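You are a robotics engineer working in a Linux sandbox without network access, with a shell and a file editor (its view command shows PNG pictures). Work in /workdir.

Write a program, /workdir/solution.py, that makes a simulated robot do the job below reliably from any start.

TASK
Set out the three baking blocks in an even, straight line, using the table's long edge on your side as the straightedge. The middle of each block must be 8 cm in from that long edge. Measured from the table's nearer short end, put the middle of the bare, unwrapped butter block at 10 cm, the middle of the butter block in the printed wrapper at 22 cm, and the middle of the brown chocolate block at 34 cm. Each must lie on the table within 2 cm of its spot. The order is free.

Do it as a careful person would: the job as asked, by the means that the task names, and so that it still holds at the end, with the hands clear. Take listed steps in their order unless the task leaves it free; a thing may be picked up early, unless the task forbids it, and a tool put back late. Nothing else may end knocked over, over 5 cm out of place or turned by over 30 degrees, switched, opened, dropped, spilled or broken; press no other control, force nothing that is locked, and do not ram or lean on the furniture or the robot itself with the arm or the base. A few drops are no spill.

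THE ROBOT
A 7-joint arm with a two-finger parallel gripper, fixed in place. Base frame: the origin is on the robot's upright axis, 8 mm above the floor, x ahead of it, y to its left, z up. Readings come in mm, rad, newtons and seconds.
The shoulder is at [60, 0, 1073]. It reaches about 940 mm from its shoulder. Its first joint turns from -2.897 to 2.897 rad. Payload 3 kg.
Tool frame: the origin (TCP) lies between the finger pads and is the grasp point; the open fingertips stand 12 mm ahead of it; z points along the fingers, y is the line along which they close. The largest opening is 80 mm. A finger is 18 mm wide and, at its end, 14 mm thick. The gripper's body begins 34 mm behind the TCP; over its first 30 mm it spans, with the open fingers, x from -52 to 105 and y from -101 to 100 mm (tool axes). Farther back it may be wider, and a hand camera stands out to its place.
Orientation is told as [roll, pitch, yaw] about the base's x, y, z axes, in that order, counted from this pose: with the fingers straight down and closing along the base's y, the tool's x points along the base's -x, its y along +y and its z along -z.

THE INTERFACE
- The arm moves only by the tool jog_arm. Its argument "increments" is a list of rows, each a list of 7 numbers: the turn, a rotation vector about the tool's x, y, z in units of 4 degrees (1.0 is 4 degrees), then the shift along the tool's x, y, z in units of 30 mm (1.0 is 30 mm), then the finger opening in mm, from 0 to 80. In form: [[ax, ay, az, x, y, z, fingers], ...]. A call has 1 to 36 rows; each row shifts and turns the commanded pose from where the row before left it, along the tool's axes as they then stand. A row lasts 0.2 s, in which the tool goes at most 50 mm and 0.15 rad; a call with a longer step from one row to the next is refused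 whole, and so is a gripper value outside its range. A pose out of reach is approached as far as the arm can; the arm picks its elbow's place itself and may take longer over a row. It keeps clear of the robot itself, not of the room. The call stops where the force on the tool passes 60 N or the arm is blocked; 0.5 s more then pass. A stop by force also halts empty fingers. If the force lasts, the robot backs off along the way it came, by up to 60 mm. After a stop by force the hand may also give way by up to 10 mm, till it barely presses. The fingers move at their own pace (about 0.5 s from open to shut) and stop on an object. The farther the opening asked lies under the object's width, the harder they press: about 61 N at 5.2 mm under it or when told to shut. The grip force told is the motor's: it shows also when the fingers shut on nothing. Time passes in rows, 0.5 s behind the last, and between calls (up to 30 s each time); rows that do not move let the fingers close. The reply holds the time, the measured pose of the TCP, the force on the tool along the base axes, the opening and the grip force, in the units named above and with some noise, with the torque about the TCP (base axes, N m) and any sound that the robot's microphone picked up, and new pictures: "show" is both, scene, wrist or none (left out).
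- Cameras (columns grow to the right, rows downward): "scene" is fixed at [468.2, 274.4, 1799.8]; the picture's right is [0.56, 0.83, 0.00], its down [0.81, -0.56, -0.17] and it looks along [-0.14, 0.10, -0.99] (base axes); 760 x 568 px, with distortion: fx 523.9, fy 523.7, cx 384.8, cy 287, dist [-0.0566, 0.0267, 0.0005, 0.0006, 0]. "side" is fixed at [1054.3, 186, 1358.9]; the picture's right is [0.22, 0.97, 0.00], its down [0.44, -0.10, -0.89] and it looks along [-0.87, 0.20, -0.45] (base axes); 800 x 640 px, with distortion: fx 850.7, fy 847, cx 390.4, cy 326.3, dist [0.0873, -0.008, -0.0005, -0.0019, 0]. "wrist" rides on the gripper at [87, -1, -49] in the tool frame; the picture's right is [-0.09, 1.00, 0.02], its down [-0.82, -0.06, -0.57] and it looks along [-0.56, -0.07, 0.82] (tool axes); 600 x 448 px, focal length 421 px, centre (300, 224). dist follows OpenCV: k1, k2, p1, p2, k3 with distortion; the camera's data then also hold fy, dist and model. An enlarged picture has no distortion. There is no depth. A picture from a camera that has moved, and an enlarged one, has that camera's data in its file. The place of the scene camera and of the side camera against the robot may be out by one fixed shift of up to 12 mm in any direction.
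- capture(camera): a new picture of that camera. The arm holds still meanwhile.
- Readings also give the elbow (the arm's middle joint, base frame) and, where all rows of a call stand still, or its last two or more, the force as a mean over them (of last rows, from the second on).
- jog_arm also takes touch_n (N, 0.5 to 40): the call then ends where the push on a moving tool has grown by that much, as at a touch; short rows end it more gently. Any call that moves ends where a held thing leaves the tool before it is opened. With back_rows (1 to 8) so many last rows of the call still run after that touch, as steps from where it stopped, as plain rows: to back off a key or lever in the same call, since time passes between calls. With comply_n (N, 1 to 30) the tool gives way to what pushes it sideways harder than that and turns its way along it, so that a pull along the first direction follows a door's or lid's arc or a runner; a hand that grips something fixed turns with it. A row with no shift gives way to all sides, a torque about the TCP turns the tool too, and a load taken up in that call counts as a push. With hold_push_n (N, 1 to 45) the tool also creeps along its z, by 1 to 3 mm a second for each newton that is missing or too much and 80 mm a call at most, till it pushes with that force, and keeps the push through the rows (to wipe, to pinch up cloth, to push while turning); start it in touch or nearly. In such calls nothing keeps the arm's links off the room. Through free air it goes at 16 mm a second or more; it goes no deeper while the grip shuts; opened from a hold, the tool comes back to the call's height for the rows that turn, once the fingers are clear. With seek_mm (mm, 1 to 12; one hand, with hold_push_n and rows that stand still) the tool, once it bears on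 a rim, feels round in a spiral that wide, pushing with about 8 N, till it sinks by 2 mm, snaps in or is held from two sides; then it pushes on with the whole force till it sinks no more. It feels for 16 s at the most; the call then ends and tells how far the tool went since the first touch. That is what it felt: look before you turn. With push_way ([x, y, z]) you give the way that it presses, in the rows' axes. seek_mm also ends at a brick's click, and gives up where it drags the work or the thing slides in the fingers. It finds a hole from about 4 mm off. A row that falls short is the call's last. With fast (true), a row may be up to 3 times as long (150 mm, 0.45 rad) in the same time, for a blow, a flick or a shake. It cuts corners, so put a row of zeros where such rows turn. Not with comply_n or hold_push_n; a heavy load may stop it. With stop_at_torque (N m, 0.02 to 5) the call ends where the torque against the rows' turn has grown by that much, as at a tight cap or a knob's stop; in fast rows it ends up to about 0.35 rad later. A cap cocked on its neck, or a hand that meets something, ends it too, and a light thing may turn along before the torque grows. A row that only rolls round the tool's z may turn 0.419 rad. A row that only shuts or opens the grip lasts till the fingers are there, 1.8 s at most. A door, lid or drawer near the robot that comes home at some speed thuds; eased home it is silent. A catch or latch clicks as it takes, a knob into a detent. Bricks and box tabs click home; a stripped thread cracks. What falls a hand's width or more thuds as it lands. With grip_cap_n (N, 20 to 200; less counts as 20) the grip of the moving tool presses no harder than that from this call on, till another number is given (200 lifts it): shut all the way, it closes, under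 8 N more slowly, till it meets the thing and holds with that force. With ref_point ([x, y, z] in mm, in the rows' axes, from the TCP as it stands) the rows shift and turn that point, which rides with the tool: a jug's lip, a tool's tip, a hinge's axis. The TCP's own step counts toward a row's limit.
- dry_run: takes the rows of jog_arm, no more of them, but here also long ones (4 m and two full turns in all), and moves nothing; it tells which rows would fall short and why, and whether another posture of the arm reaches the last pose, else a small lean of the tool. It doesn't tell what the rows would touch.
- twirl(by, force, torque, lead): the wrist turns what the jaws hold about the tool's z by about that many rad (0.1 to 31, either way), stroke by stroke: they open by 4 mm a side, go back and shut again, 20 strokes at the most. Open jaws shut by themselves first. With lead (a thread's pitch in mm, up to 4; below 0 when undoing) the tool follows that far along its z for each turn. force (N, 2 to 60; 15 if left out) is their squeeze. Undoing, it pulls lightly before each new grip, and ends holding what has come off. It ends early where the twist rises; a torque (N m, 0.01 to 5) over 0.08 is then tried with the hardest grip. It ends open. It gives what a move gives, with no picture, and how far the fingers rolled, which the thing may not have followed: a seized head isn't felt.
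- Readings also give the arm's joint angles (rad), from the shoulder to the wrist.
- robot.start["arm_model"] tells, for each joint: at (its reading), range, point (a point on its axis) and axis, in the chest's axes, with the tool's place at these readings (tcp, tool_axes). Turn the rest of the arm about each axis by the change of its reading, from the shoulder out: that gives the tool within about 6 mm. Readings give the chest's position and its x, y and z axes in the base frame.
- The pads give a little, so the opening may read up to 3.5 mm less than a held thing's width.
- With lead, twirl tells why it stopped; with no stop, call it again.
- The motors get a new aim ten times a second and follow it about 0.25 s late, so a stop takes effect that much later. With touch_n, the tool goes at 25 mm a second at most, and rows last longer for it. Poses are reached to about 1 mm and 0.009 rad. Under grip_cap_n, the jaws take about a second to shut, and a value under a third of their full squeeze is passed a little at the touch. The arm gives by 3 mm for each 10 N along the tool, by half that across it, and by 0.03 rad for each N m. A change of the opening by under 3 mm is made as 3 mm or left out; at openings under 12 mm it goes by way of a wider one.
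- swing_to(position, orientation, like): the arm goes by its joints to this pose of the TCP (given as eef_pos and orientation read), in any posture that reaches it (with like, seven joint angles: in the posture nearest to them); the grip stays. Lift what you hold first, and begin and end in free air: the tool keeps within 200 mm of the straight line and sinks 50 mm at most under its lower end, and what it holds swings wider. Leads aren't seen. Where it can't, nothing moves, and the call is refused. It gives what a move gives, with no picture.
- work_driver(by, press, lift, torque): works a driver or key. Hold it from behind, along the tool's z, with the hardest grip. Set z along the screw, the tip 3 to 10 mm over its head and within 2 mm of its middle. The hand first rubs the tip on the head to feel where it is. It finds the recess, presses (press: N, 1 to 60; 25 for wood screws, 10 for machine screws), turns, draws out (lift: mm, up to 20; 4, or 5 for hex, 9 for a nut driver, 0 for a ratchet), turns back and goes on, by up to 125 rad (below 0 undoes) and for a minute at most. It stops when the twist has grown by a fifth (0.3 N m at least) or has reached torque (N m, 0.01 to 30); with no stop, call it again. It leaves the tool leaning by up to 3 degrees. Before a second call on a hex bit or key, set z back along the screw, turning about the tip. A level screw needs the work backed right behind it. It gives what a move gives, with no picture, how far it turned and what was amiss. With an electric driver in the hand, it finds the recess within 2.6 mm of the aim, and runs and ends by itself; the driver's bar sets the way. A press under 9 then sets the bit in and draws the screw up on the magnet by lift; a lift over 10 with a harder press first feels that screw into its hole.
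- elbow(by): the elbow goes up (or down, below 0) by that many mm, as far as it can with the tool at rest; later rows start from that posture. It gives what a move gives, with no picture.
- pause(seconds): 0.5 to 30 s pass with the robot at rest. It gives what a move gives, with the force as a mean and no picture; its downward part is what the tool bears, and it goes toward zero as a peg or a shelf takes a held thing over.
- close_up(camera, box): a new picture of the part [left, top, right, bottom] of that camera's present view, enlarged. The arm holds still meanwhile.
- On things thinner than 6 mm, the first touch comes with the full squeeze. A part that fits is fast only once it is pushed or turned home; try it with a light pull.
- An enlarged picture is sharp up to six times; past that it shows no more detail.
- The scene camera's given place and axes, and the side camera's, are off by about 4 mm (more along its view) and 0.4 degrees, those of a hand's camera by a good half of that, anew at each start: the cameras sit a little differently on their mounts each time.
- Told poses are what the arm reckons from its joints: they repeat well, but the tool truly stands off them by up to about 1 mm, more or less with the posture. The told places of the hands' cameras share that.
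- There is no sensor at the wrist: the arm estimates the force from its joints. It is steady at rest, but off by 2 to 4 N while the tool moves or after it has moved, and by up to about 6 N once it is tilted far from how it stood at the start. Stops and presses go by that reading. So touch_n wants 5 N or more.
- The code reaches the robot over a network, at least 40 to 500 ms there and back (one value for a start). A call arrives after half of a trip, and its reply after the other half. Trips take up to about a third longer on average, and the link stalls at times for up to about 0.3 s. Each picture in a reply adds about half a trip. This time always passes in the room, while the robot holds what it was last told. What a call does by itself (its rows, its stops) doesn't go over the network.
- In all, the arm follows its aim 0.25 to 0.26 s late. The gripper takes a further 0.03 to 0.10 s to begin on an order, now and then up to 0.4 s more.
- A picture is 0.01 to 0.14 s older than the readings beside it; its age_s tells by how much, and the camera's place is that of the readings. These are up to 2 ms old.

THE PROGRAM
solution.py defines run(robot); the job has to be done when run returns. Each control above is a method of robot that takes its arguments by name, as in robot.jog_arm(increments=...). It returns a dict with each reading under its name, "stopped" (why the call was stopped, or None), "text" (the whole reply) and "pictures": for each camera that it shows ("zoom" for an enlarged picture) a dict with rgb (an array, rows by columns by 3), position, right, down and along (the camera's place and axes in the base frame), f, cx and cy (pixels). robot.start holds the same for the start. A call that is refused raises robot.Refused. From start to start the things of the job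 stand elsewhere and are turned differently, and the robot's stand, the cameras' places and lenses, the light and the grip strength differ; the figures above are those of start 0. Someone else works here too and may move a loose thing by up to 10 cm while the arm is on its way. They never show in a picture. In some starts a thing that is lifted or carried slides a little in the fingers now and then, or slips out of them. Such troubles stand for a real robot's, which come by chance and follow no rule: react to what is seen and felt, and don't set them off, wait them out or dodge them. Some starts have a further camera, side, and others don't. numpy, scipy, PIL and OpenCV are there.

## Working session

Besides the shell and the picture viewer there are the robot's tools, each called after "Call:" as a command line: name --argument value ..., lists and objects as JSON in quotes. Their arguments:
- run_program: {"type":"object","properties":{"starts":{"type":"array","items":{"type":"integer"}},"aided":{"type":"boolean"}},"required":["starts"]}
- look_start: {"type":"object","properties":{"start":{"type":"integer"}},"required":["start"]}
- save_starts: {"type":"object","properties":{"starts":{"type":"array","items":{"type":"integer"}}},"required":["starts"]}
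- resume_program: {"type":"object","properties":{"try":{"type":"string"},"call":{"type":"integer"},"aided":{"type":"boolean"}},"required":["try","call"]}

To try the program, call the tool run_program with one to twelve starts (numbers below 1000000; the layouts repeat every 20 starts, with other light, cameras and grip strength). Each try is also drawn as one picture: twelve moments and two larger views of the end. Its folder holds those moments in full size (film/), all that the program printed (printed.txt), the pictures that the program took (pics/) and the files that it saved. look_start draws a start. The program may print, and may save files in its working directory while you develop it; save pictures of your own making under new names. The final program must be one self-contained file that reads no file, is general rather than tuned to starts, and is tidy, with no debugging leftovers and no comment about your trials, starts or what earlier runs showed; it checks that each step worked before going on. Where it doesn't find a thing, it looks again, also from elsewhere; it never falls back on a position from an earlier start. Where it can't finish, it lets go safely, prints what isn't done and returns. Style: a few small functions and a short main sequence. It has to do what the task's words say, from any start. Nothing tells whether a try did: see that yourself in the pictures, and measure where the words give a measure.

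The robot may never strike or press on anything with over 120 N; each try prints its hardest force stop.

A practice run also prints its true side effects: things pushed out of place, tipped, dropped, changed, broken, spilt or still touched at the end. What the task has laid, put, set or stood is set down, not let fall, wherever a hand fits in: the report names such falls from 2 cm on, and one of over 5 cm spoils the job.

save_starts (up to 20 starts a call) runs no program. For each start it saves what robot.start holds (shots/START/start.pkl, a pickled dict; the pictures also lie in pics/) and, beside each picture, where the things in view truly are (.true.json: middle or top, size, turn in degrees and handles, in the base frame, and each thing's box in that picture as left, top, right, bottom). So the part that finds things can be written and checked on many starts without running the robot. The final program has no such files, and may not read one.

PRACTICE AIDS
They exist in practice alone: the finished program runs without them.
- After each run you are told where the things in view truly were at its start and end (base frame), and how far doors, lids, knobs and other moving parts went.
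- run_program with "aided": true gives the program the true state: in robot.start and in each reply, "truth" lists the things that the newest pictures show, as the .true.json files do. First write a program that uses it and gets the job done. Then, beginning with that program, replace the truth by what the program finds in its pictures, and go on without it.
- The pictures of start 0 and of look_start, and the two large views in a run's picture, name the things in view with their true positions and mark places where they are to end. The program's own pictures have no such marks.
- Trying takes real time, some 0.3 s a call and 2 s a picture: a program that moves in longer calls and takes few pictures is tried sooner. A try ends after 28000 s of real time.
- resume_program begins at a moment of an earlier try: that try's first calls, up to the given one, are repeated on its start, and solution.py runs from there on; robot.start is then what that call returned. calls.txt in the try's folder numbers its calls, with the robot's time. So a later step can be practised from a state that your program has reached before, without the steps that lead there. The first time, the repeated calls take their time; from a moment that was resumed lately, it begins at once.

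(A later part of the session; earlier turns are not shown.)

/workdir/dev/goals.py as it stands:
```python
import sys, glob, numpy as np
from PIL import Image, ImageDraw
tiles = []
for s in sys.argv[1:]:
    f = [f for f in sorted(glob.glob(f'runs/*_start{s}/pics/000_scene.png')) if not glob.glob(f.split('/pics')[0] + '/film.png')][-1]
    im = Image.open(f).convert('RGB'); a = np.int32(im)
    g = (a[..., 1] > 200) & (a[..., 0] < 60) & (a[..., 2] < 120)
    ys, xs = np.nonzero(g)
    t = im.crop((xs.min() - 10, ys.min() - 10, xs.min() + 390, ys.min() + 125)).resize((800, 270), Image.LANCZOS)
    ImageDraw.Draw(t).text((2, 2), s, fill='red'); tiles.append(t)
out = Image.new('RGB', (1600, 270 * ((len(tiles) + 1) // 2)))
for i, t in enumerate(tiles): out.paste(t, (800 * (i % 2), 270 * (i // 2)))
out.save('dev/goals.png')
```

View /workdir/dev/goals.png

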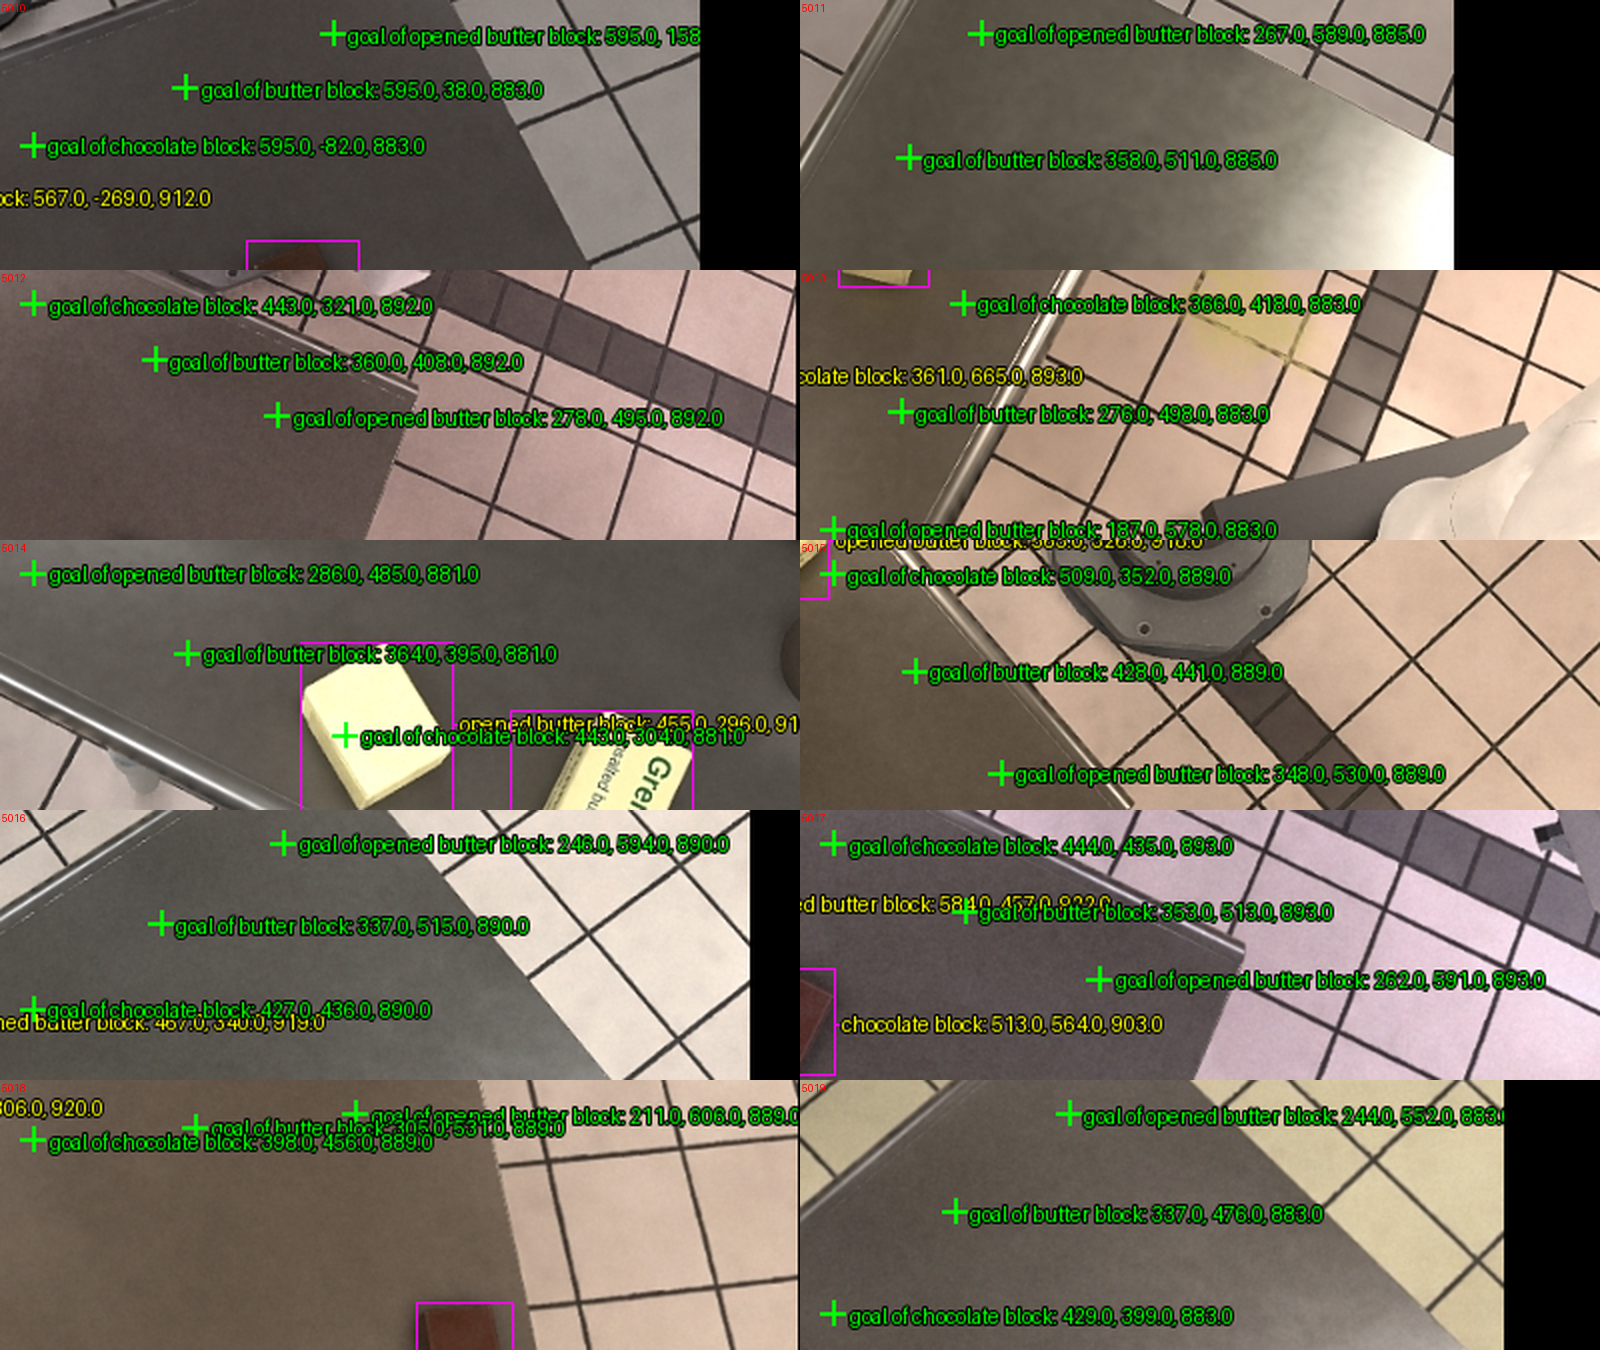

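```bash
cd /workdir && cat > dev/err.py <<'EOF'
import numpy as np
G = {0: [(276,580),(358,492),(439,403)], 6: [(245,526),(336,448),(427,370)],
10: [(595,158),(595,38),(595,-82)], 11: [(267,589),(358,511),(449,433)], 12: [(278,495),(360,408),(443,321)],
13: [(187,578),(276,498),(366,418)], 14: [(286,485),(364,395),(443,304)], 15: [(348,530),(428,441),(509,352)],
16: [(246,594),(337,515),(427,436)], 17: [(262,591),(353,513),(444,435)], 18: [(211,606),(305,531),(398,456)],
19: [(244,552),(337,476),(429,399)]}
def report(E):
    D = []
    for s, e in E.items():
        g = np.array(G[s % 20], float); u = (g[2] - g[0]) / np.linalg.norm(g[2] - g[0]); n = np.array([-u[1], u[0]])
        d = (np.reshape(e, (3, 2)) - g) @ np.c_[u, n]; D.append(d)
        print(s, np.linalg.norm(d, axis=1).round(1))
    print('mean along/in', np.mean(D, (0, 1)).round(1), 'max', np.linalg.norm(D, axis=-1).max().round(1))
EOF
cd dev && python -c "
from err import *
report({5010:(591,156,598,35,601,-86),5011:(270,584,365,512,455,433),5012:(280,492,364,408,450,320),5013:(192,576,279,497,370,417),5014:(288,483,366,392,445,303),5015:(350,527,431,440,513,349),5016:(250,595,339,517,430,434),5017:(264,590,357,515,448,433),5018:(214,606,309,534,406,458),5019:(247,551,345,481,436,396)})"
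```

```text
5010 [4.5 4.2 7.2]
5011 [5.8 7.1 6. ]
5012 [3.6 4.  7.1]
5013 [5.4 3.2 4.1]
5014 [2.8 3.6 2.2]
5015 [3.6 3.2 5. ]
5016 [4.1 2.8 3.6]
5017 [2.2 4.5 4.5]
5018 [3.  5.  8.2]
5019 [3.2 9.4 7.6]
mean along/in [3.4 2.2] max 9.4
```

Call:
run_program --starts '[6000,6001,6002,6003,6004,6005,6006,6007,6008,6009]'

```text
start 6000: the program ran to its end; ended at 460 s after 240 calls; force stops 0; side effects: none; picture: runs/046_start6000/film.png
truly, at the start (base frame, mm): opened butter block middle [384.0, 411.0, 911.0], turned 103.0 degrees; butter block middle [616.0, 286.0, 913.0], turned -137.0 degrees; chocolate block middle [481.0, 554.0, 892.0], turned -137.0 degrees; steel measuring cup middle [778.0, 280.0, 912.0], turned -62.0 degrees
truly, at the end (base frame, mm): opened butter block middle [278.0, 575.0, 911.0], turned 131.0 degrees; butter block middle [362.0, 491.0, 913.0], turned -138.0 degrees; chocolate block middle [445.0, 400.0, 892.0], turned -138.0 degrees; steel measuring cup middle [778.0, 280.0, 912.0], turned -62.0 degrees
All three blocks lie on their spots.

start 6001: the program ran to its end; ended at 624 s after 271 calls; force stops 0; side effects: none; picture: runs/046_start6001/film.png
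truly, at the start (base frame, mm): opened butter block middle [558.0, 470.0, 924.0], turned -150.0 degrees; butter block middle [593.0, 338.0, 926.0], turned -132.0 degrees; chocolate block middle [339.0, 695.0, 905.0], turned -132.0 degrees
truly, at the end (base frame, mm): opened butter block middle [219.0, 582.0, 924.0], turned 138.0 degrees; butter block middle [305.0, 503.0, 926.0], turned -133.0 degrees; chocolate block middle [391.0, 427.0, 905.0], turned 138.0 degrees; steel measuring cup middle [803.0, 329.0, 926.0], turned -14.0 degrees
Setback: the bare butter is not where it was.
All three blocks lie on their spots.

start 6002: the program ran to its end; ended at 571 s after 277 calls; force stops 0; side effects: none; picture: runs/046_start6002/film.png
truly, at the start (base frame, mm): opened butter block middle [684.0, 333.0, 919.0], turned -156.0 degrees; front work table top [1073.0, 119.0, 890.0], turned -137.0 degrees; butter block middle [681.0, 169.0, 921.0], turned -137.0 degrees; chocolate block middle [578.0, 660.0, 900.0], turned -137.0 degrees
truly, at the end (base frame, mm): opened butter block middle [307.0, 499.0, 919.0], turned 133.0 degrees; butter block middle [391.0, 415.0, 921.0], turned -137.0 degrees; chocolate block middle [474.0, 325.0, 900.0], turned -46.0 degrees; steel measuring cup middle [817.0, 252.0, 921.0], turned -13.0 degrees
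All three blocks lie on their spots.

start 6003: the program ran to its end; ended at 365 s after 177 calls; force stops 0; side effects: none; picture: runs/046_start6003/film.png
truly, at the start (base frame, mm): opened butter block middle [514.0, 368.0, 918.0], turned 103.0 degrees; butter block middle [609.0, 327.0, 920.0], turned -129.0 degrees; chocolate block middle [529.0, 600.0, 899.0], turned -129.0 degrees
truly, at the end (base frame, mm): opened butter block middle [245.0, 565.0, 918.0], turned 51.0 degrees; butter block middle [337.0, 490.0, 920.0], turned -129.0 degrees; chocolate block middle [428.0, 408.0, 899.0], turned 141.0 degrees; steel measuring cup middle [782.0, 412.0, 920.0], turned -23.0 degrees
All three blocks lie on their spots.

start 6004: the program ran to its end; ended at 467 s after 211 calls; force stops 0; side effects: none; picture: runs/046_start6004/film.png
truly, at the start (base frame, mm): opened butter block middle [489.0, 368.0, 915.0], turned 109.0 degrees; front work table top [1010.0, 356.0, 886.0], turned -128.0 degrees; butter block middle [623.0, 285.0, 917.0], turned -128.0 degrees; chocolate block middle [415.0, 680.0, 896.0], turned -128.0 degrees
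truly, at the end (base frame, mm): opened butter block middle [193.0, 614.0, 915.0], turned 141.0 degrees; front work table top [1010.0, 356.0, 886.0], turned -128.0 degrees; butter block middle [292.0, 547.0, 917.0], turned -128.0 degrees; chocolate block middle [388.0, 471.0, 896.0], turned -128.0 degrees; steel measuring cup middle [701.0, 471.0, 916.0], turned 1.0 degrees
Leaving out one view of the corner: a pose is out of reach (it found no way there; nothing moved).
All three blocks lie on their spots.

start 6005: the program ran to its end; ended at 485 s after 213 calls; force stops 0; side effects: none; picture: runs/046_start6005/film.png
truly, at the start (base frame, mm): opened butter block middle [562.0, 416.0, 914.0], turned -113.0 degrees; front work table top [1000.0, 240.0, 886.0], turned -132.0 degrees; butter block middle [522.0, 246.0, 916.0], turned -132.0 degrees; chocolate block middle [320.0, 724.0, 895.0], turned -132.0 degrees
truly, at the end (base frame, mm): opened butter block middle [206.0, 558.0, 914.0], turned -132.0 degrees; front work table top [1000.0, 240.0, 886.0], turned -132.0 degrees; butter block middle [297.0, 479.0, 916.0], turned -132.0 degrees; chocolate block middle [385.0, 395.0, 895.0], turned 138.0 degrees; steel measuring cup middle [720.0, 379.0, 916.0], turned -12.0 degrees
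All three blocks lie on their spots.

start 6006: the program ran to its end; ended at 496 s after 239 calls; force stops 0; side effects: none; picture: runs/046_start6006/film.png
truly, at the start (base frame, mm): opened butter block middle [538.0, 443.0, 912.0], turned -24.0 degrees; front work table top [1050.0, 228.0, 883.0], turned -131.0 degrees; butter block middle [627.0, 346.0, 914.0], turned -131.0 degrees; chocolate block middle [418.0, 713.0, 893.0], turned -131.0 degrees
truly, at the end (base frame, mm): opened butter block middle [250.0, 525.0, 912.0], turned -40.0 degrees; front work table top [1050.0, 228.0, 883.0], turned -131.0 degrees; butter block middle [341.0, 450.0, 914.0], turned -131.0 degrees; chocolate block middle [430.0, 369.0, 893.0], turned 139.0 degrees
Setback: the bare butter is not where it was.
All three blocks lie on their spots.

start 6007: the program ran to its end; ended at 627 s after 273 calls; force stops 0; side effects: none; picture: runs/046_start6007/film.png
truly, at the start (base frame, mm): opened butter block middle [493.0, 272.0, 916.0], turned 179.0 degrees; front work table top [1063.0, 85.0, 887.0], turned -141.0 degrees; butter block middle [682.0, 249.0, 918.0], turned -141.0 degrees; chocolate block middle [594.0, 420.0, 897.0], turned -141.0 degrees
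truly, at the end (base frame, mm): opened butter block middle [332.0, 527.0, 916.0], turned -141.0 degrees; front work table top [1063.0, 85.0, 887.0], turned -141.0 degrees; butter block middle [407.0, 435.0, 918.0], turned -141.0 degrees; chocolate block middle [484.0, 342.0, 897.0], turned -141.0 degrees; steel measuring cup middle [846.0, 198.0, 918.0], turned -40.0 degrees
All three blocks lie on their spots.

start 6008: the program ran to its end; ended at 660 s after 277 calls; force stops 0; side effects: none; picture: runs/046_start6008/film.png
truly, at the start (base frame, mm): opened butter block middle [571.0, 315.0, 909.0], turned 14.0 degrees; front work table top [1049.0, 329.0, 881.0], turned -128.0 degrees; butter block middle [722.0, 259.0, 911.0], turned -128.0 degrees; chocolate block middle [353.0, 657.0, 890.0], turned -128.0 degrees
truly, at the end (base frame, mm): opened butter block middle [232.0, 585.0, 909.0], turned 52.0 degrees; front work table top [1049.0, 329.0, 881.0], turned -128.0 degrees; butter block middle [331.0, 516.0, 911.0], turned -128.0 degrees; chocolate block middle [427.0, 443.0, 890.0], turned -128.0 degrees; steel measuring cup middle [756.0, 434.0, 911.0], turned -53.0 degrees
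All three blocks lie on their spots.

start 6009: the program ran to its end; ended at 510 s after 243 calls; force stops 0; side effects: none; picture: runs/046_start6009/film.png
truly, at the start (base frame, mm): opened butter block middle [607.0, 492.0, 919.0], turned -83.0 degrees; butter block middle [505.0, 293.0, 921.0], turned -134.0 degrees; chocolate block middle [451.0, 783.0, 900.0], turned -134.0 degrees; steel measuring cup middle [797.0, 335.0, 921.0], turned -12.0 degrees
truly, at the end (base frame, mm): opened butter block middle [285.0, 565.0, 919.0], turned -134.0 degrees; butter block middle [365.0, 478.0, 921.0], turned -135.0 degrees; chocolate block middle [454.0, 388.0, 900.0], turned -135.0 degrees; steel measuring cup middle [797.0, 335.0, 921.0], turned -12.0 degrees
All three blocks lie on their spots.
```

Call:
look_start --start 6001

```text
time: 0.0
eef_pos: [5.5, 378.3, 1170.3]
orientation: [0.0, 0.0, 0.0]
ft_force: [0.0, 0.0, 0.0]
ft_torque: [0.0, 0.0, 0.0]
opening: 80.0
finger_force: 0.0
joint angles: [1.136, -0.637, 0.454, 2.353, 0.269, 1.382, 1.459]
elbow: [-27.1, -101.0, 1371.0]
chest position: [0.0, 0.1, 1073.1]
chest axes: [[1.0, 0.0, 0.0], [0.0, 1.0, 0.0], [0.0, 0.0, 1.0]]
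pictures: runs/047_start6001/pics/000_scene.png, runs/047_start6001/pics/000_wrist.png, runs/047_start6001/pics/000_side.png
```

Call:
look_start --start 6002

```text
time: 0.0
eef_pos: [444.1, 153.6, 1199.7]
orientation: [0.0, 0.0, 0.0]
ft_force: [0.0, 0.0, 0.0]
ft_torque: [0.0, 0.0, 0.0]
opening: 79.9
finger_force: 0.0
joint angles: [0.316, -0.463, 0.052, 2.21, 0.023, 1.395, 0.358]
elbow: [-5.1, -16.9, 1393.1]
chest position: [0.0, 0.1, 1072.9]
chest axes: [[1.0, 0.0, 0.0], [0.0, 1.0, 0.0], [0.0, 0.0, 1.0]]
pictures: runs/048_start6002/pics/000_scene.png, runs/048_start6002/pics/000_wrist.png, runs/048_start6002/pics/000_side.png
```

Call:
look_start --start 6003

```text
time: 0.0
eef_pos: [41.2, 388.9, 1184.5]
orientation: [0.0, 0.0, 0.0]
ft_force: [0.0, 0.0, 0.0]
ft_torque: [0.0, 0.0, 0.0]
opening: 80.0
finger_force: 0.0
joint angles: [1.112, -0.593, 0.396, 2.304, 0.22, 1.4, 1.408]
elbow: [-19.0, -88.0, 1376.9]
chest position: [0.2, 0.1, 1073.0]
chest axes: [[1.0, 0.0, 0.0], [0.0, 1.0, 0.0], [0.0, 0.0, 1.0]]
pictures: runs/049_start6003/pics/000_scene.png, runs/049_start6003/pics/000_wrist.png, runs/049_start6003/pics/000_side.png
```

Call:
look_start --start 6004

```text
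time: 0.0
eef_pos: [256.7, 282.5, 1233.5]
orientation: [0.0, 0.0, 0.0]
ft_force: [0.0, 0.0, 0.0]
ft_torque: [0.0, 0.0, 0.0]
opening: 79.9
finger_force: 0.0
joint angles: [0.859, -0.668, 0.072, 2.274, 0.045, 1.534, 0.913]
elbow: [-30.2, -96.0, 1372.1]
chest position: [-0.1, -0.1, 1073.1]
chest axes: [[1.0, 0.0, 0.0], [0.0, 1.0, 0.0], [0.0, 0.0, 1.0]]
pictures: runs/050_start6004/pics/000_scene.png, runs/050_start6004/pics/000_wrist.png, runs/050_start6004/pics/000_side.png
```

Call:
look_start --start 6005

```text
time: 0.0
eef_pos: [193.4, 444.2, 1154.6]
orientation: [0.0, 0.0, 0.0]
ft_force: [0.0, 0.0, 0.0]
ft_torque: [0.0, 0.0, 0.0]
opening: 80.2
finger_force: 0.1
joint angles: [1.25, -0.302, 0.026, 2.18, 0.009, 1.264, 1.272]
elbow: [52.9, -14.0, 1399.1]
chest position: [0.1, 0.1, 1072.9]
chest axes: [[1.0, -0.0001, 0.0], [0.0001, 1.0, 0.0], [0.0, 0.0, 1.0]]
pictures: runs/051_start6005/pics/000_scene.png, runs/051_start6005/pics/000_wrist.png, runs/051_start6005/pics/000_side.png
```

Call:
look_start --start 6007

```text
time: 0.0
eef_pos: [401.5, 272.4, 1233.5]
orientation: [0.0, 0.0, 0.002]
ft_force: [0.0, 0.0, 0.0]
ft_torque: [0.0, 0.0, 0.0]
opening: 80.1
finger_force: 0.0
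joint angles: [0.599, -0.384, 0.061, 2.054, 0.023, 1.47, 0.651]
elbow: [22.0, -19.1, 1397.0]
chest position: [-0.1, 0.0, 1072.8]
chest axes: [[1.0, 0.0, 0.0], [0.0, 1.0, 0.0], [0.0, 0.0, 1.0]]
pictures: runs/052_start6007/pics/000_scene.png, runs/052_start6007/pics/000_wrist.png, runs/052_start6007/pics/000_side.png
```

Call:
look_start --start 6008

```text
time: 0.0
eef_pos: [359.8, 143.1, 1174.0]
orientation: [0.0, 0.0, 0.002]
ft_force: [0.0, 0.0, 0.0]
ft_torque: [0.0, 0.0, 0.0]
opening: 79.9
finger_force: 0.0
joint angles: [0.365, -0.728, 0.059, 2.466, 0.04, 1.403, 0.401]
elbow: [-80.8, -48.9, 1364.1]
chest position: [-0.0, 0.1, 1073.1]
chest axes: [[1.0, 0.0, 0.0], [0.0, 1.0, 0.0], [0.0, 0.0, 1.0]]
pictures: runs/053_start6008/pics/000_scene.png, runs/053_start6008/pics/000_wrist.png, runs/053_start6008/pics/000_side.png
```

Call:
look_start --start 6009

```text
time: 0.0
eef_pos: [419.8, 308.0, 1181.9]
orientation: [0.002, 0.0, -0.002]
ft_force: [0.0, 0.0, 0.0]
ft_torque: [0.0, 0.0, 0.0]
opening: 79.9
finger_force: 0.2
joint angles: [0.674, -0.278, 0.03, 2.087, 0.01, 1.332, 0.702]
elbow: [53.0, -3.2, 1400.1]
chest position: [0.2, -0.0, 1073.2]
chest axes: [[1.0, -0.0002, 0.0], [0.0002, 1.0, 0.0], [0.0, 0.0, 1.0]]
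pictures: runs/054_start6009/pics/000_scene.png, runs/054_start6009/pics/000_wrist.png, runs/054_start6009/pics/000_side.png
```

```bash
cd /workdir && md5sum solution.py dev/main.py && python dev/goals.py 6001 6002 6003 6004 6005 6007 6008 6009
```

```text
c9946f0b7b81d21a236f465b99016752  solution.py
c9946f0b7b81d21a236f465b99016752  dev/main.py
```

View /workdir/dev/goals.png

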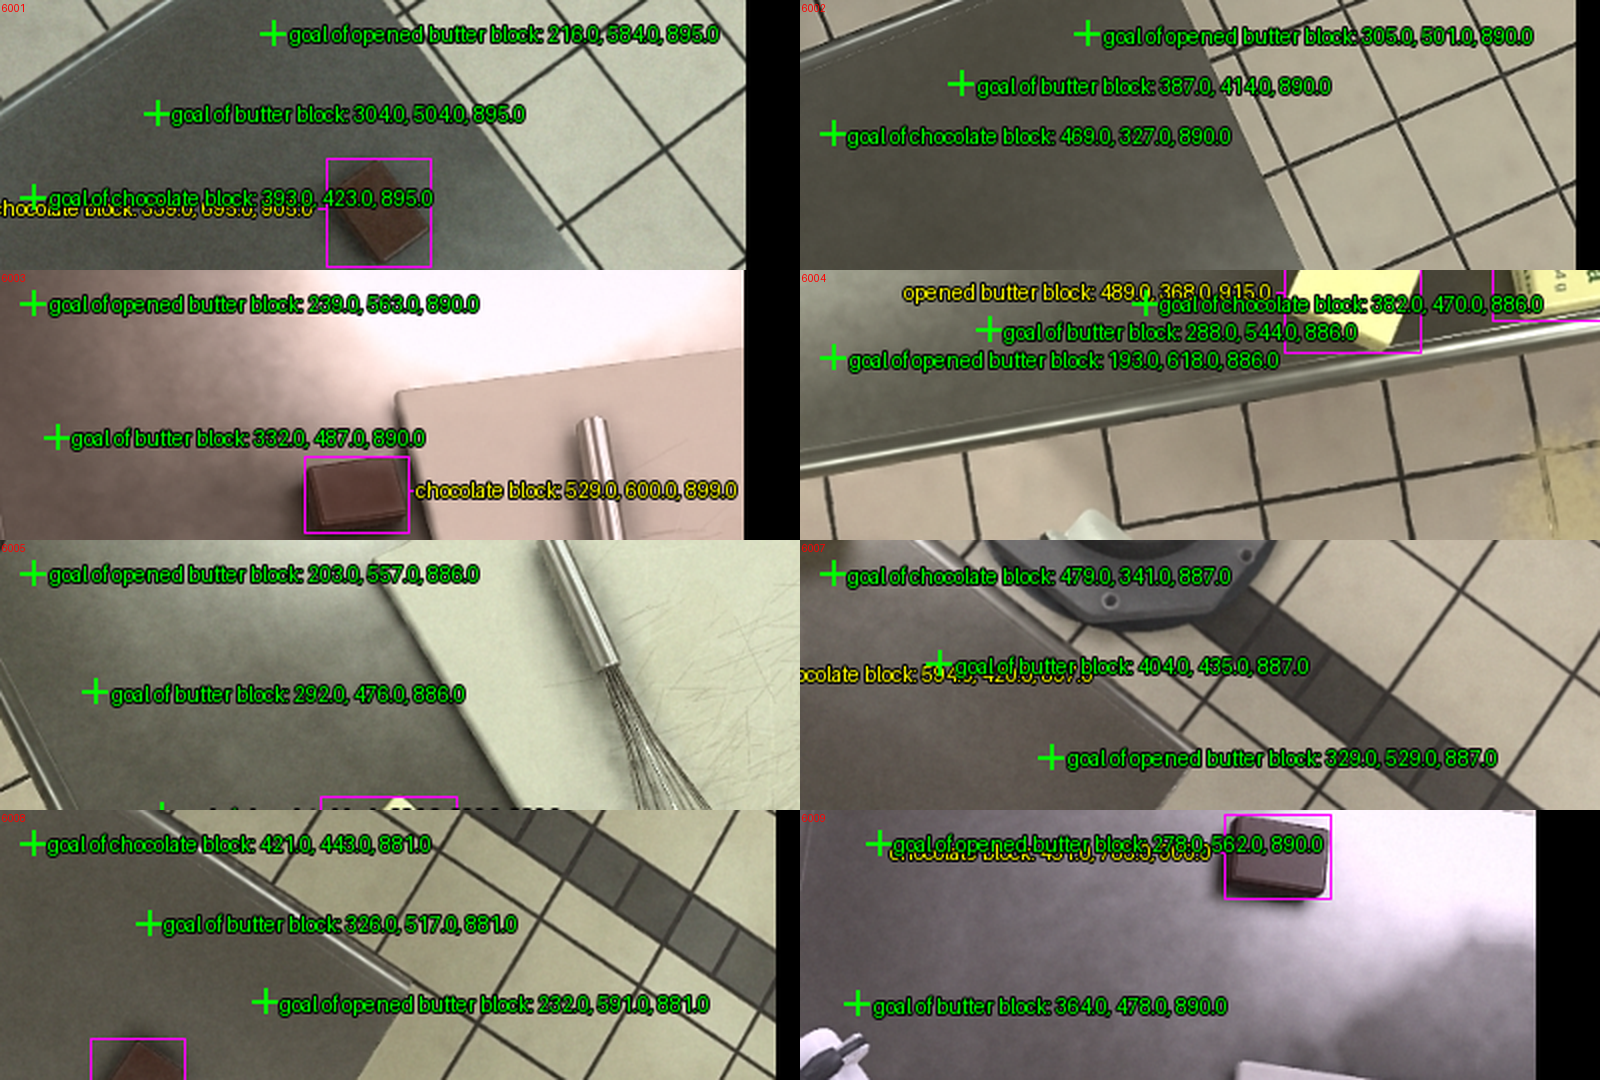

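```bash
cd /workdir/dev && cat >> err.py <<'EOF'
G.update({1: [(216,584),(304,504),(393,423)], 2: [(305,501),(387,414),(469,327)], 3: [(239,563),(332,487),(425,411)],
4: [(193,618),(288,544),(382,470)], 5: [(203,557),(292,476),(381,395)], 7: [(329,529),(404,435),(479,341)],
8: [(232,591),(326,517),(421,443)], 9: [(278,562),(364,478),(449,394)]})
EOF
python -c "
from err import *
report({6000:(278,575,362,491,445,400),6001:(219,582,305,503,391,427),6002:(307,499,391,415,474,325),6003:(245,565,337,490,428,408),6004:(193,614,292,547,388,471),6005:(206,558,297,479,385,395),6006:(250,525,341,450,430,369),6007:(332,527,407,435,484,342),6008:(232,585,331,516,427,443),6009:(285,565,365,478,454,388)})"
```

```text
6000 [5.4 4.1 6.7]
6001 [3.6 1.4 4.5]
6002 [2.8 4.1 5.4]
6003 [6.3 5.8 4.2]
6004 [4.  5.  6.1]
6005 [3.2 5.8 4. ]
6006 [5.1 5.4 3.2]
6007 [3.6 3.  5.1]
6008 [6.  5.1 6. ]
6009 [7.6 1.  7.8]
mean along/in [3.  2.1] max 7.8
```

Call:
run_program --starts '[104729,217358,339142,451675,563219,674883,786450,898031,909617,120944,232568,344196]'

```text
start 104729: the program ran to its end; ended at 493 s after 243 calls; force stops 0; side effects: none; picture: runs/055_start104729/film.png
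truly, at the start (base frame, mm): opened butter block middle [607.0, 492.0, 919.0], turned -83.0 degrees; butter block middle [505.0, 293.0, 921.0], turned -134.0 degrees; chocolate block middle [451.0, 783.0, 900.0], turned -134.0 degrees; steel measuring cup middle [797.0, 335.0, 921.0], turned -12.0 degrees
truly, at the end (base frame, mm): opened butter block middle [281.0, 561.0, 919.0], turned -135.0 degrees; butter block middle [367.0, 479.0, 921.0], turned -135.0 degrees; chocolate block middle [453.0, 392.0, 900.0], turned -135.0 degrees; steel measuring cup middle [797.0, 335.0, 921.0], turned -12.0 degrees
All three blocks lie on their spots.

start 217358: the program ran to its end; ended at 442 s after 213 calls; force stops 0; side effects: none; picture: runs/055_start217358/film.png
truly, at the start (base frame, mm): opened butter block middle [579.0, 524.0, 918.0], turned -36.0 degrees; butter block middle [537.0, 306.0, 920.0], turned -129.0 degrees; chocolate block middle [294.0, 777.0, 899.0], turned -129.0 degrees; steel measuring cup middle [757.0, 429.0, 919.0], turned -31.0 degrees
truly, at the end (base frame, mm): opened butter block middle [213.0, 605.0, 918.0], turned -39.0 degrees; butter block middle [306.0, 523.0, 920.0], turned -129.0 degrees; chocolate block middle [403.0, 454.0, 899.0], turned -129.0 degrees; steel measuring cup middle [757.0, 429.0, 919.0], turned -31.0 degrees
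All three blocks lie on their spots.

start 339142: the program ran to its end; ended at 690 s after 303 calls; force stops 0; side effects: none; picture: runs/055_start339142/film.png
truly, at the start (base frame, mm): opened butter block middle [684.0, 333.0, 919.0], turned -156.0 degrees; butter block middle [681.0, 169.0, 921.0], turned -137.0 degrees; chocolate block middle [578.0, 660.0, 900.0], turned -137.0 degrees
truly, at the end (base frame, mm): opened butter block middle [307.0, 500.0, 919.0], turned 134.0 degrees; butter block middle [393.0, 416.0, 921.0], turned -137.0 degrees; chocolate block middle [475.0, 327.0, 900.0], turned -47.0 degrees; steel measuring cup middle [817.0, 252.0, 921.0], turned -13.0 degrees
Setback: the bare butter is not where it was.
All three blocks lie on their spots.

start 451675: the program ran to its end; ended at 626 s after 271 calls; force stops 0; side effects: none; picture: runs/055_start451675/film.png
truly, at the start (base frame, mm): opened butter block middle [563.0, 326.0, 918.0], turned -135.0 degrees; front work table top [1108.0, 132.0, 889.0], turned -138.0 degrees; butter block middle [635.0, 229.0, 920.0], turned -138.0 degrees; chocolate block middle [493.0, 695.0, 899.0], turned -138.0 degrees
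truly, at the end (base frame, mm): opened butter block middle [350.0, 527.0, 918.0], turned -138.0 degrees; front work table top [1108.0, 132.0, 889.0], turned -138.0 degrees; butter block middle [433.0, 441.0, 920.0], turned -138.0 degrees; chocolate block middle [515.0, 351.0, 899.0], turned -138.0 degrees
Setback: the wrapped butter is not where it was.
All three blocks lie on their spots.

start 563219: the program ran to its end; ended at 543 s after 244 calls; force stops 0; side effects: none; picture: runs/055_start563219/film.png
truly, at the start (base frame, mm): opened butter block middle [485.0, 320.0, 912.0], turned 72.0 degrees; butter block middle [662.0, 224.0, 914.0], turned -130.0 degrees; chocolate block middle [474.0, 701.0, 893.0], turned -130.0 degrees
truly, at the end (base frame, mm): opened butter block middle [248.0, 549.0, 912.0], turned 140.0 degrees; butter block middle [344.0, 476.0, 914.0], turned -130.0 degrees; chocolate block middle [436.0, 397.0, 893.0], turned 140.0 degrees
All three blocks lie on their spots.

start 674883: the program ran to its end; ended at 381 s after 177 calls; force stops 0; side effects: none; picture: runs/055_start674883/film.png
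truly, at the start (base frame, mm): opened butter block middle [514.0, 368.0, 918.0], turned 103.0 degrees; front work table top [1052.0, 287.0, 890.0], turned -129.0 degrees; butter block middle [609.0, 327.0, 920.0], turned -129.0 degrees; chocolate block middle [529.0, 600.0, 899.0], turned -129.0 degrees
truly, at the end (base frame, mm): opened butter block middle [244.0, 563.0, 918.0], turned 51.0 degrees; front work table top [1052.0, 287.0, 890.0], turned -129.0 degrees; butter block middle [336.0, 488.0, 920.0], turned -129.0 degrees; chocolate block middle [429.0, 408.0, 899.0], turned 141.0 degrees; steel measuring cup middle [782.0, 412.0, 920.0], turned -23.0 degrees
All three blocks lie on their spots.

start 786450: the program ran to its end; ended at 489 s after 212 calls; force stops 0; side effects: none; picture: runs/055_start786450/film.png
truly, at the start (base frame, mm): opened butter block middle [567.0, -268.0, 912.0], turned 127.0 degrees; butter block middle [592.0, -405.0, 914.0], turned -180.0 degrees; chocolate block middle [763.0, 53.0, 893.0], turned -180.0 degrees
truly, at the end (base frame, mm): opened butter block middle [592.0, 155.0, 912.0], turned 179.0 degrees; butter block middle [593.0, 35.0, 914.0], turned -180.0 degrees; chocolate block middle [600.0, -87.0, 893.0], turned -180.0 degrees; steel measuring cup middle [781.0, -365.0, 914.0], turned -71.0 degrees
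All three blocks lie on their spots.

start 898031: the program ran to its end; ended at 432 s after 212 calls; force stops 0; side effects: none; picture: runs/055_start898031/film.png
truly, at the start (base frame, mm): opened butter block middle [570.0, 275.0, 914.0], turned 123.0 degrees; butter block middle [681.0, 342.0, 916.0], turned -130.0 degrees; chocolate block middle [591.0, 591.0, 895.0], turned -130.0 degrees
truly, at the end (base frame, mm): opened butter block middle [271.0, 586.0, 914.0], turned 140.0 degrees; butter block middle [364.0, 512.0, 916.0], turned -130.0 degrees; chocolate block middle [457.0, 433.0, 895.0], turned -130.0 degrees; steel measuring cup middle [838.0, 387.0, 916.0], turned -34.0 degrees
All three blocks lie on their spots.

start 909617: the program ran to its end; ended at 479 s after 243 calls; force stops 0; side effects: none; picture: runs/055_start909617/film.png
truly, at the start (base frame, mm): opened butter block middle [584.0, 457.0, 922.0], turned 17.0 degrees; front work table top [1067.0, 295.0, 893.0], turned -130.0 degrees; butter block middle [663.0, 259.0, 924.0], turned -130.0 degrees; chocolate block middle [513.0, 564.0, 903.0], turned -130.0 degrees
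truly, at the end (base frame, mm): opened butter block middle [264.0, 589.0, 922.0], turned -40.0 degrees; front work table top [1067.0, 295.0, 893.0], turned -130.0 degrees; butter block middle [355.0, 514.0, 924.0], turned -130.0 degrees; chocolate block middle [452.0, 439.0, 903.0], turned 140.0 degrees; steel measuring cup middle [841.0, 373.0, 923.0], turned -21.0 degrees
All three blocks lie on their spots.

start 120944: the program ran to its end; ended at 551 s after 272 calls; force stops 0; side effects: none; picture: runs/055_start120944/film.png
truly, at the start (base frame, mm): opened butter block middle [489.0, 368.0, 915.0], turned 109.0 degrees; butter block middle [623.0, 285.0, 917.0], turned -128.0 degrees; chocolate block middle [415.0, 681.0, 896.0], turned -128.0 degrees
truly, at the end (base frame, mm): opened butter block middle [199.0, 617.0, 915.0], turned 52.0 degrees; butter block middle [290.0, 543.0, 917.0], turned -128.0 degrees; chocolate block middle [386.0, 469.0, 896.0], turned -129.0 degrees
Setback: the bare butter is not where it was.
All three blocks lie on their spots.

start 232568: the program ran to its end; ended at 726 s after 336 calls; force stops 0; side effects: none; picture: runs/055_start232568/film.png
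truly, at the start (base frame, mm): opened butter block middle [571.0, 315.0, 909.0], turned 14.0 degrees; butter block middle [722.0, 259.0, 911.0], turned -128.0 degrees; chocolate block middle [353.0, 657.0, 890.0], turned -128.0 degrees
truly, at the end (base frame, mm): opened butter block middle [233.0, 586.0, 909.0], turned 51.0 degrees; butter block middle [331.0, 518.0, 911.0], turned -128.0 degrees; chocolate block middle [429.0, 443.0, 890.0], turned 142.0 degrees
Setback: the wrapped butter is not where it was.
All three blocks lie on their spots.

start 344196: the program ran to its end; ended at 367 s after 177 calls; force stops 0; side effects: none; picture: runs/055_start344196/film.png
truly, at the start (base frame, mm): opened butter block middle [467.0, 340.0, 919.0], turned -47.0 degrees; butter block middle [634.0, 378.0, 921.0], turned -131.0 degrees; chocolate block middle [567.0, 557.0, 900.0], turned -131.0 degrees
truly, at the end (base frame, mm): opened butter block middle [251.0, 595.0, 919.0], turned -46.0 degrees; butter block middle [341.0, 515.0, 921.0], turned -131.0 degrees; chocolate block middle [433.0, 437.0, 900.0], turned -131.0 degrees; steel measuring cup middle [790.0, 343.0, 920.0], turned -54.0 degrees
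All three blocks lie on their spots.
```

```bash
cd /workdir/dev && python -c "
from err import *
report({104729:(281,561,367,479,453,392),217358:(213,605,306,523,403,454),339142:(307,500,393,416,475,327),451675:(350,527,433,441,515,351),563219:(248,549,344,476,436,397),674883:(244,563,336,488,429,408),786450:(592,155,593,35,600,-87),898031:(271,586,364,512,457,433),909617:(264,589,355,514,452,439),120944:(199,617,290,543,386,469),232568:(233,586,331,518,429,443),344196:(251,595,341,515,433,437)})"
cd .. && md5sum solution.py runs/055_start344196/solution.py && cat runs/035_*/printed.txt runs/046_*/printed.txt runs/055_*/printed.txt | sort | uniq -c; grep -l Setback runs/035_*/printed.txt runs/046_*/printed.txt runs/055_*/printed.txt | wc -l; grep -n -E 'open\(|truth|pickle|debug|TODO' solution.py; wc -l solution.py
```

```text
104729 [3.2 3.2 4.5]
217358 [2.2 8.1 5.4]
339142 [2.2 6.3 6. ]
451675 [3.6 5.  6.1]
563219 [5.  7.  7.3]
674883 [5.  4.1 5. ]
786450 [4.2 3.6 7.1]
898031 [5.  6.1 8. ]
909617 [2.8 2.2 8.9]
120944 [6.1 2.2 4.1]
232568 [5.1 5.1 8. ]
344196 [5.1 4.  6.1]
mean along/in [3.8 2.1] max 8.9
c9946f0b7b81d21a236f465b99016752  solution.py
c9946f0b7b81d21a236f465b99016752  runs/055_start344196/solution.py
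     32 All three blocks lie on their spots.
      1 Leaving out one view of the corner: a pose is out of reach (it found no way there; nothing moved).
      5 Setback: the bare butter is not where it was.
      2 Setback: the wrapped butter is not where it was.
7
828 solution.py
```

View /workdir/runs/055_start232568/film.png

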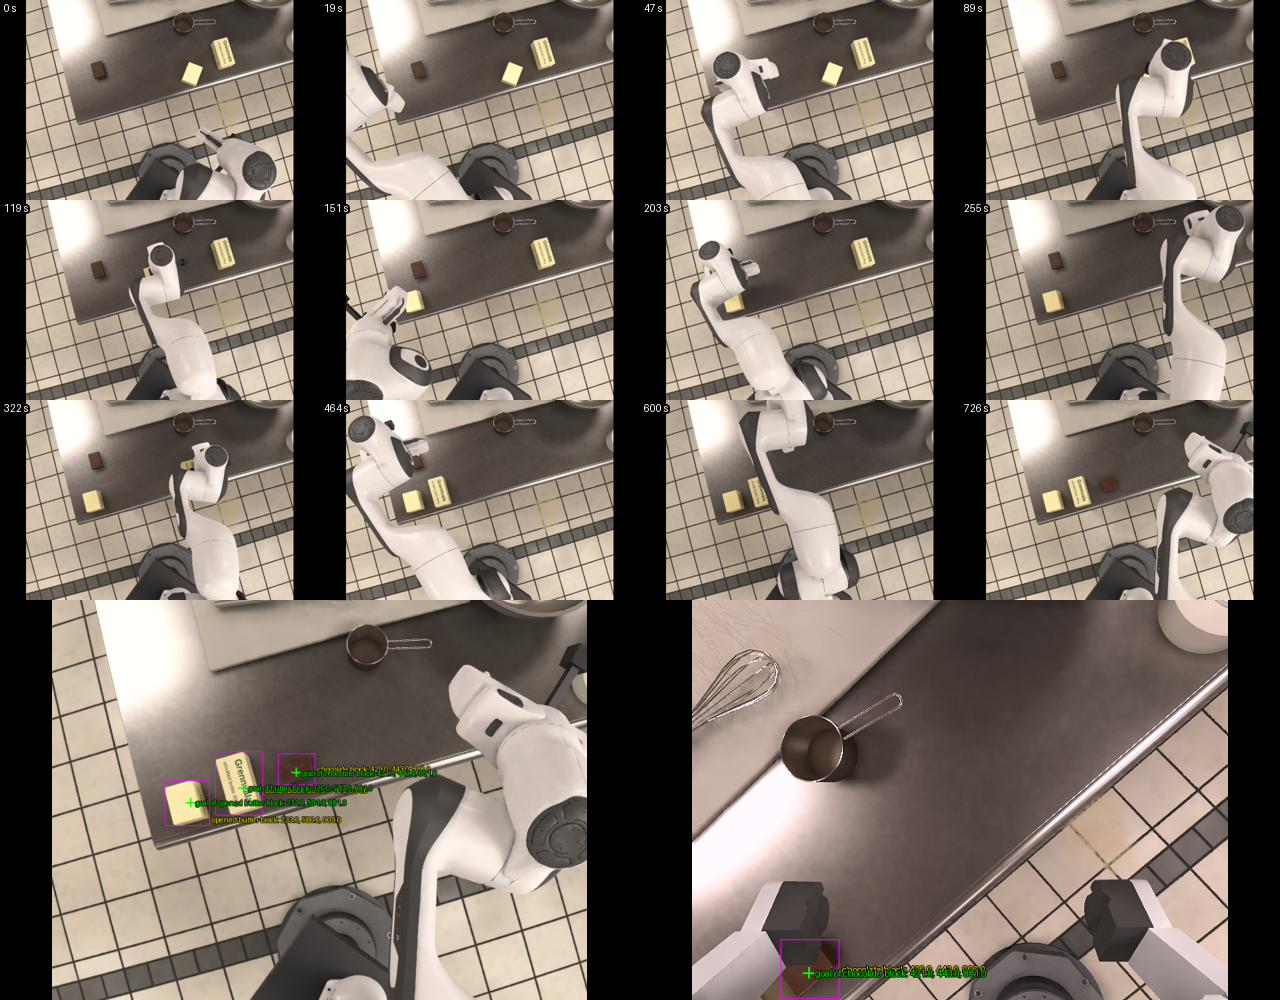

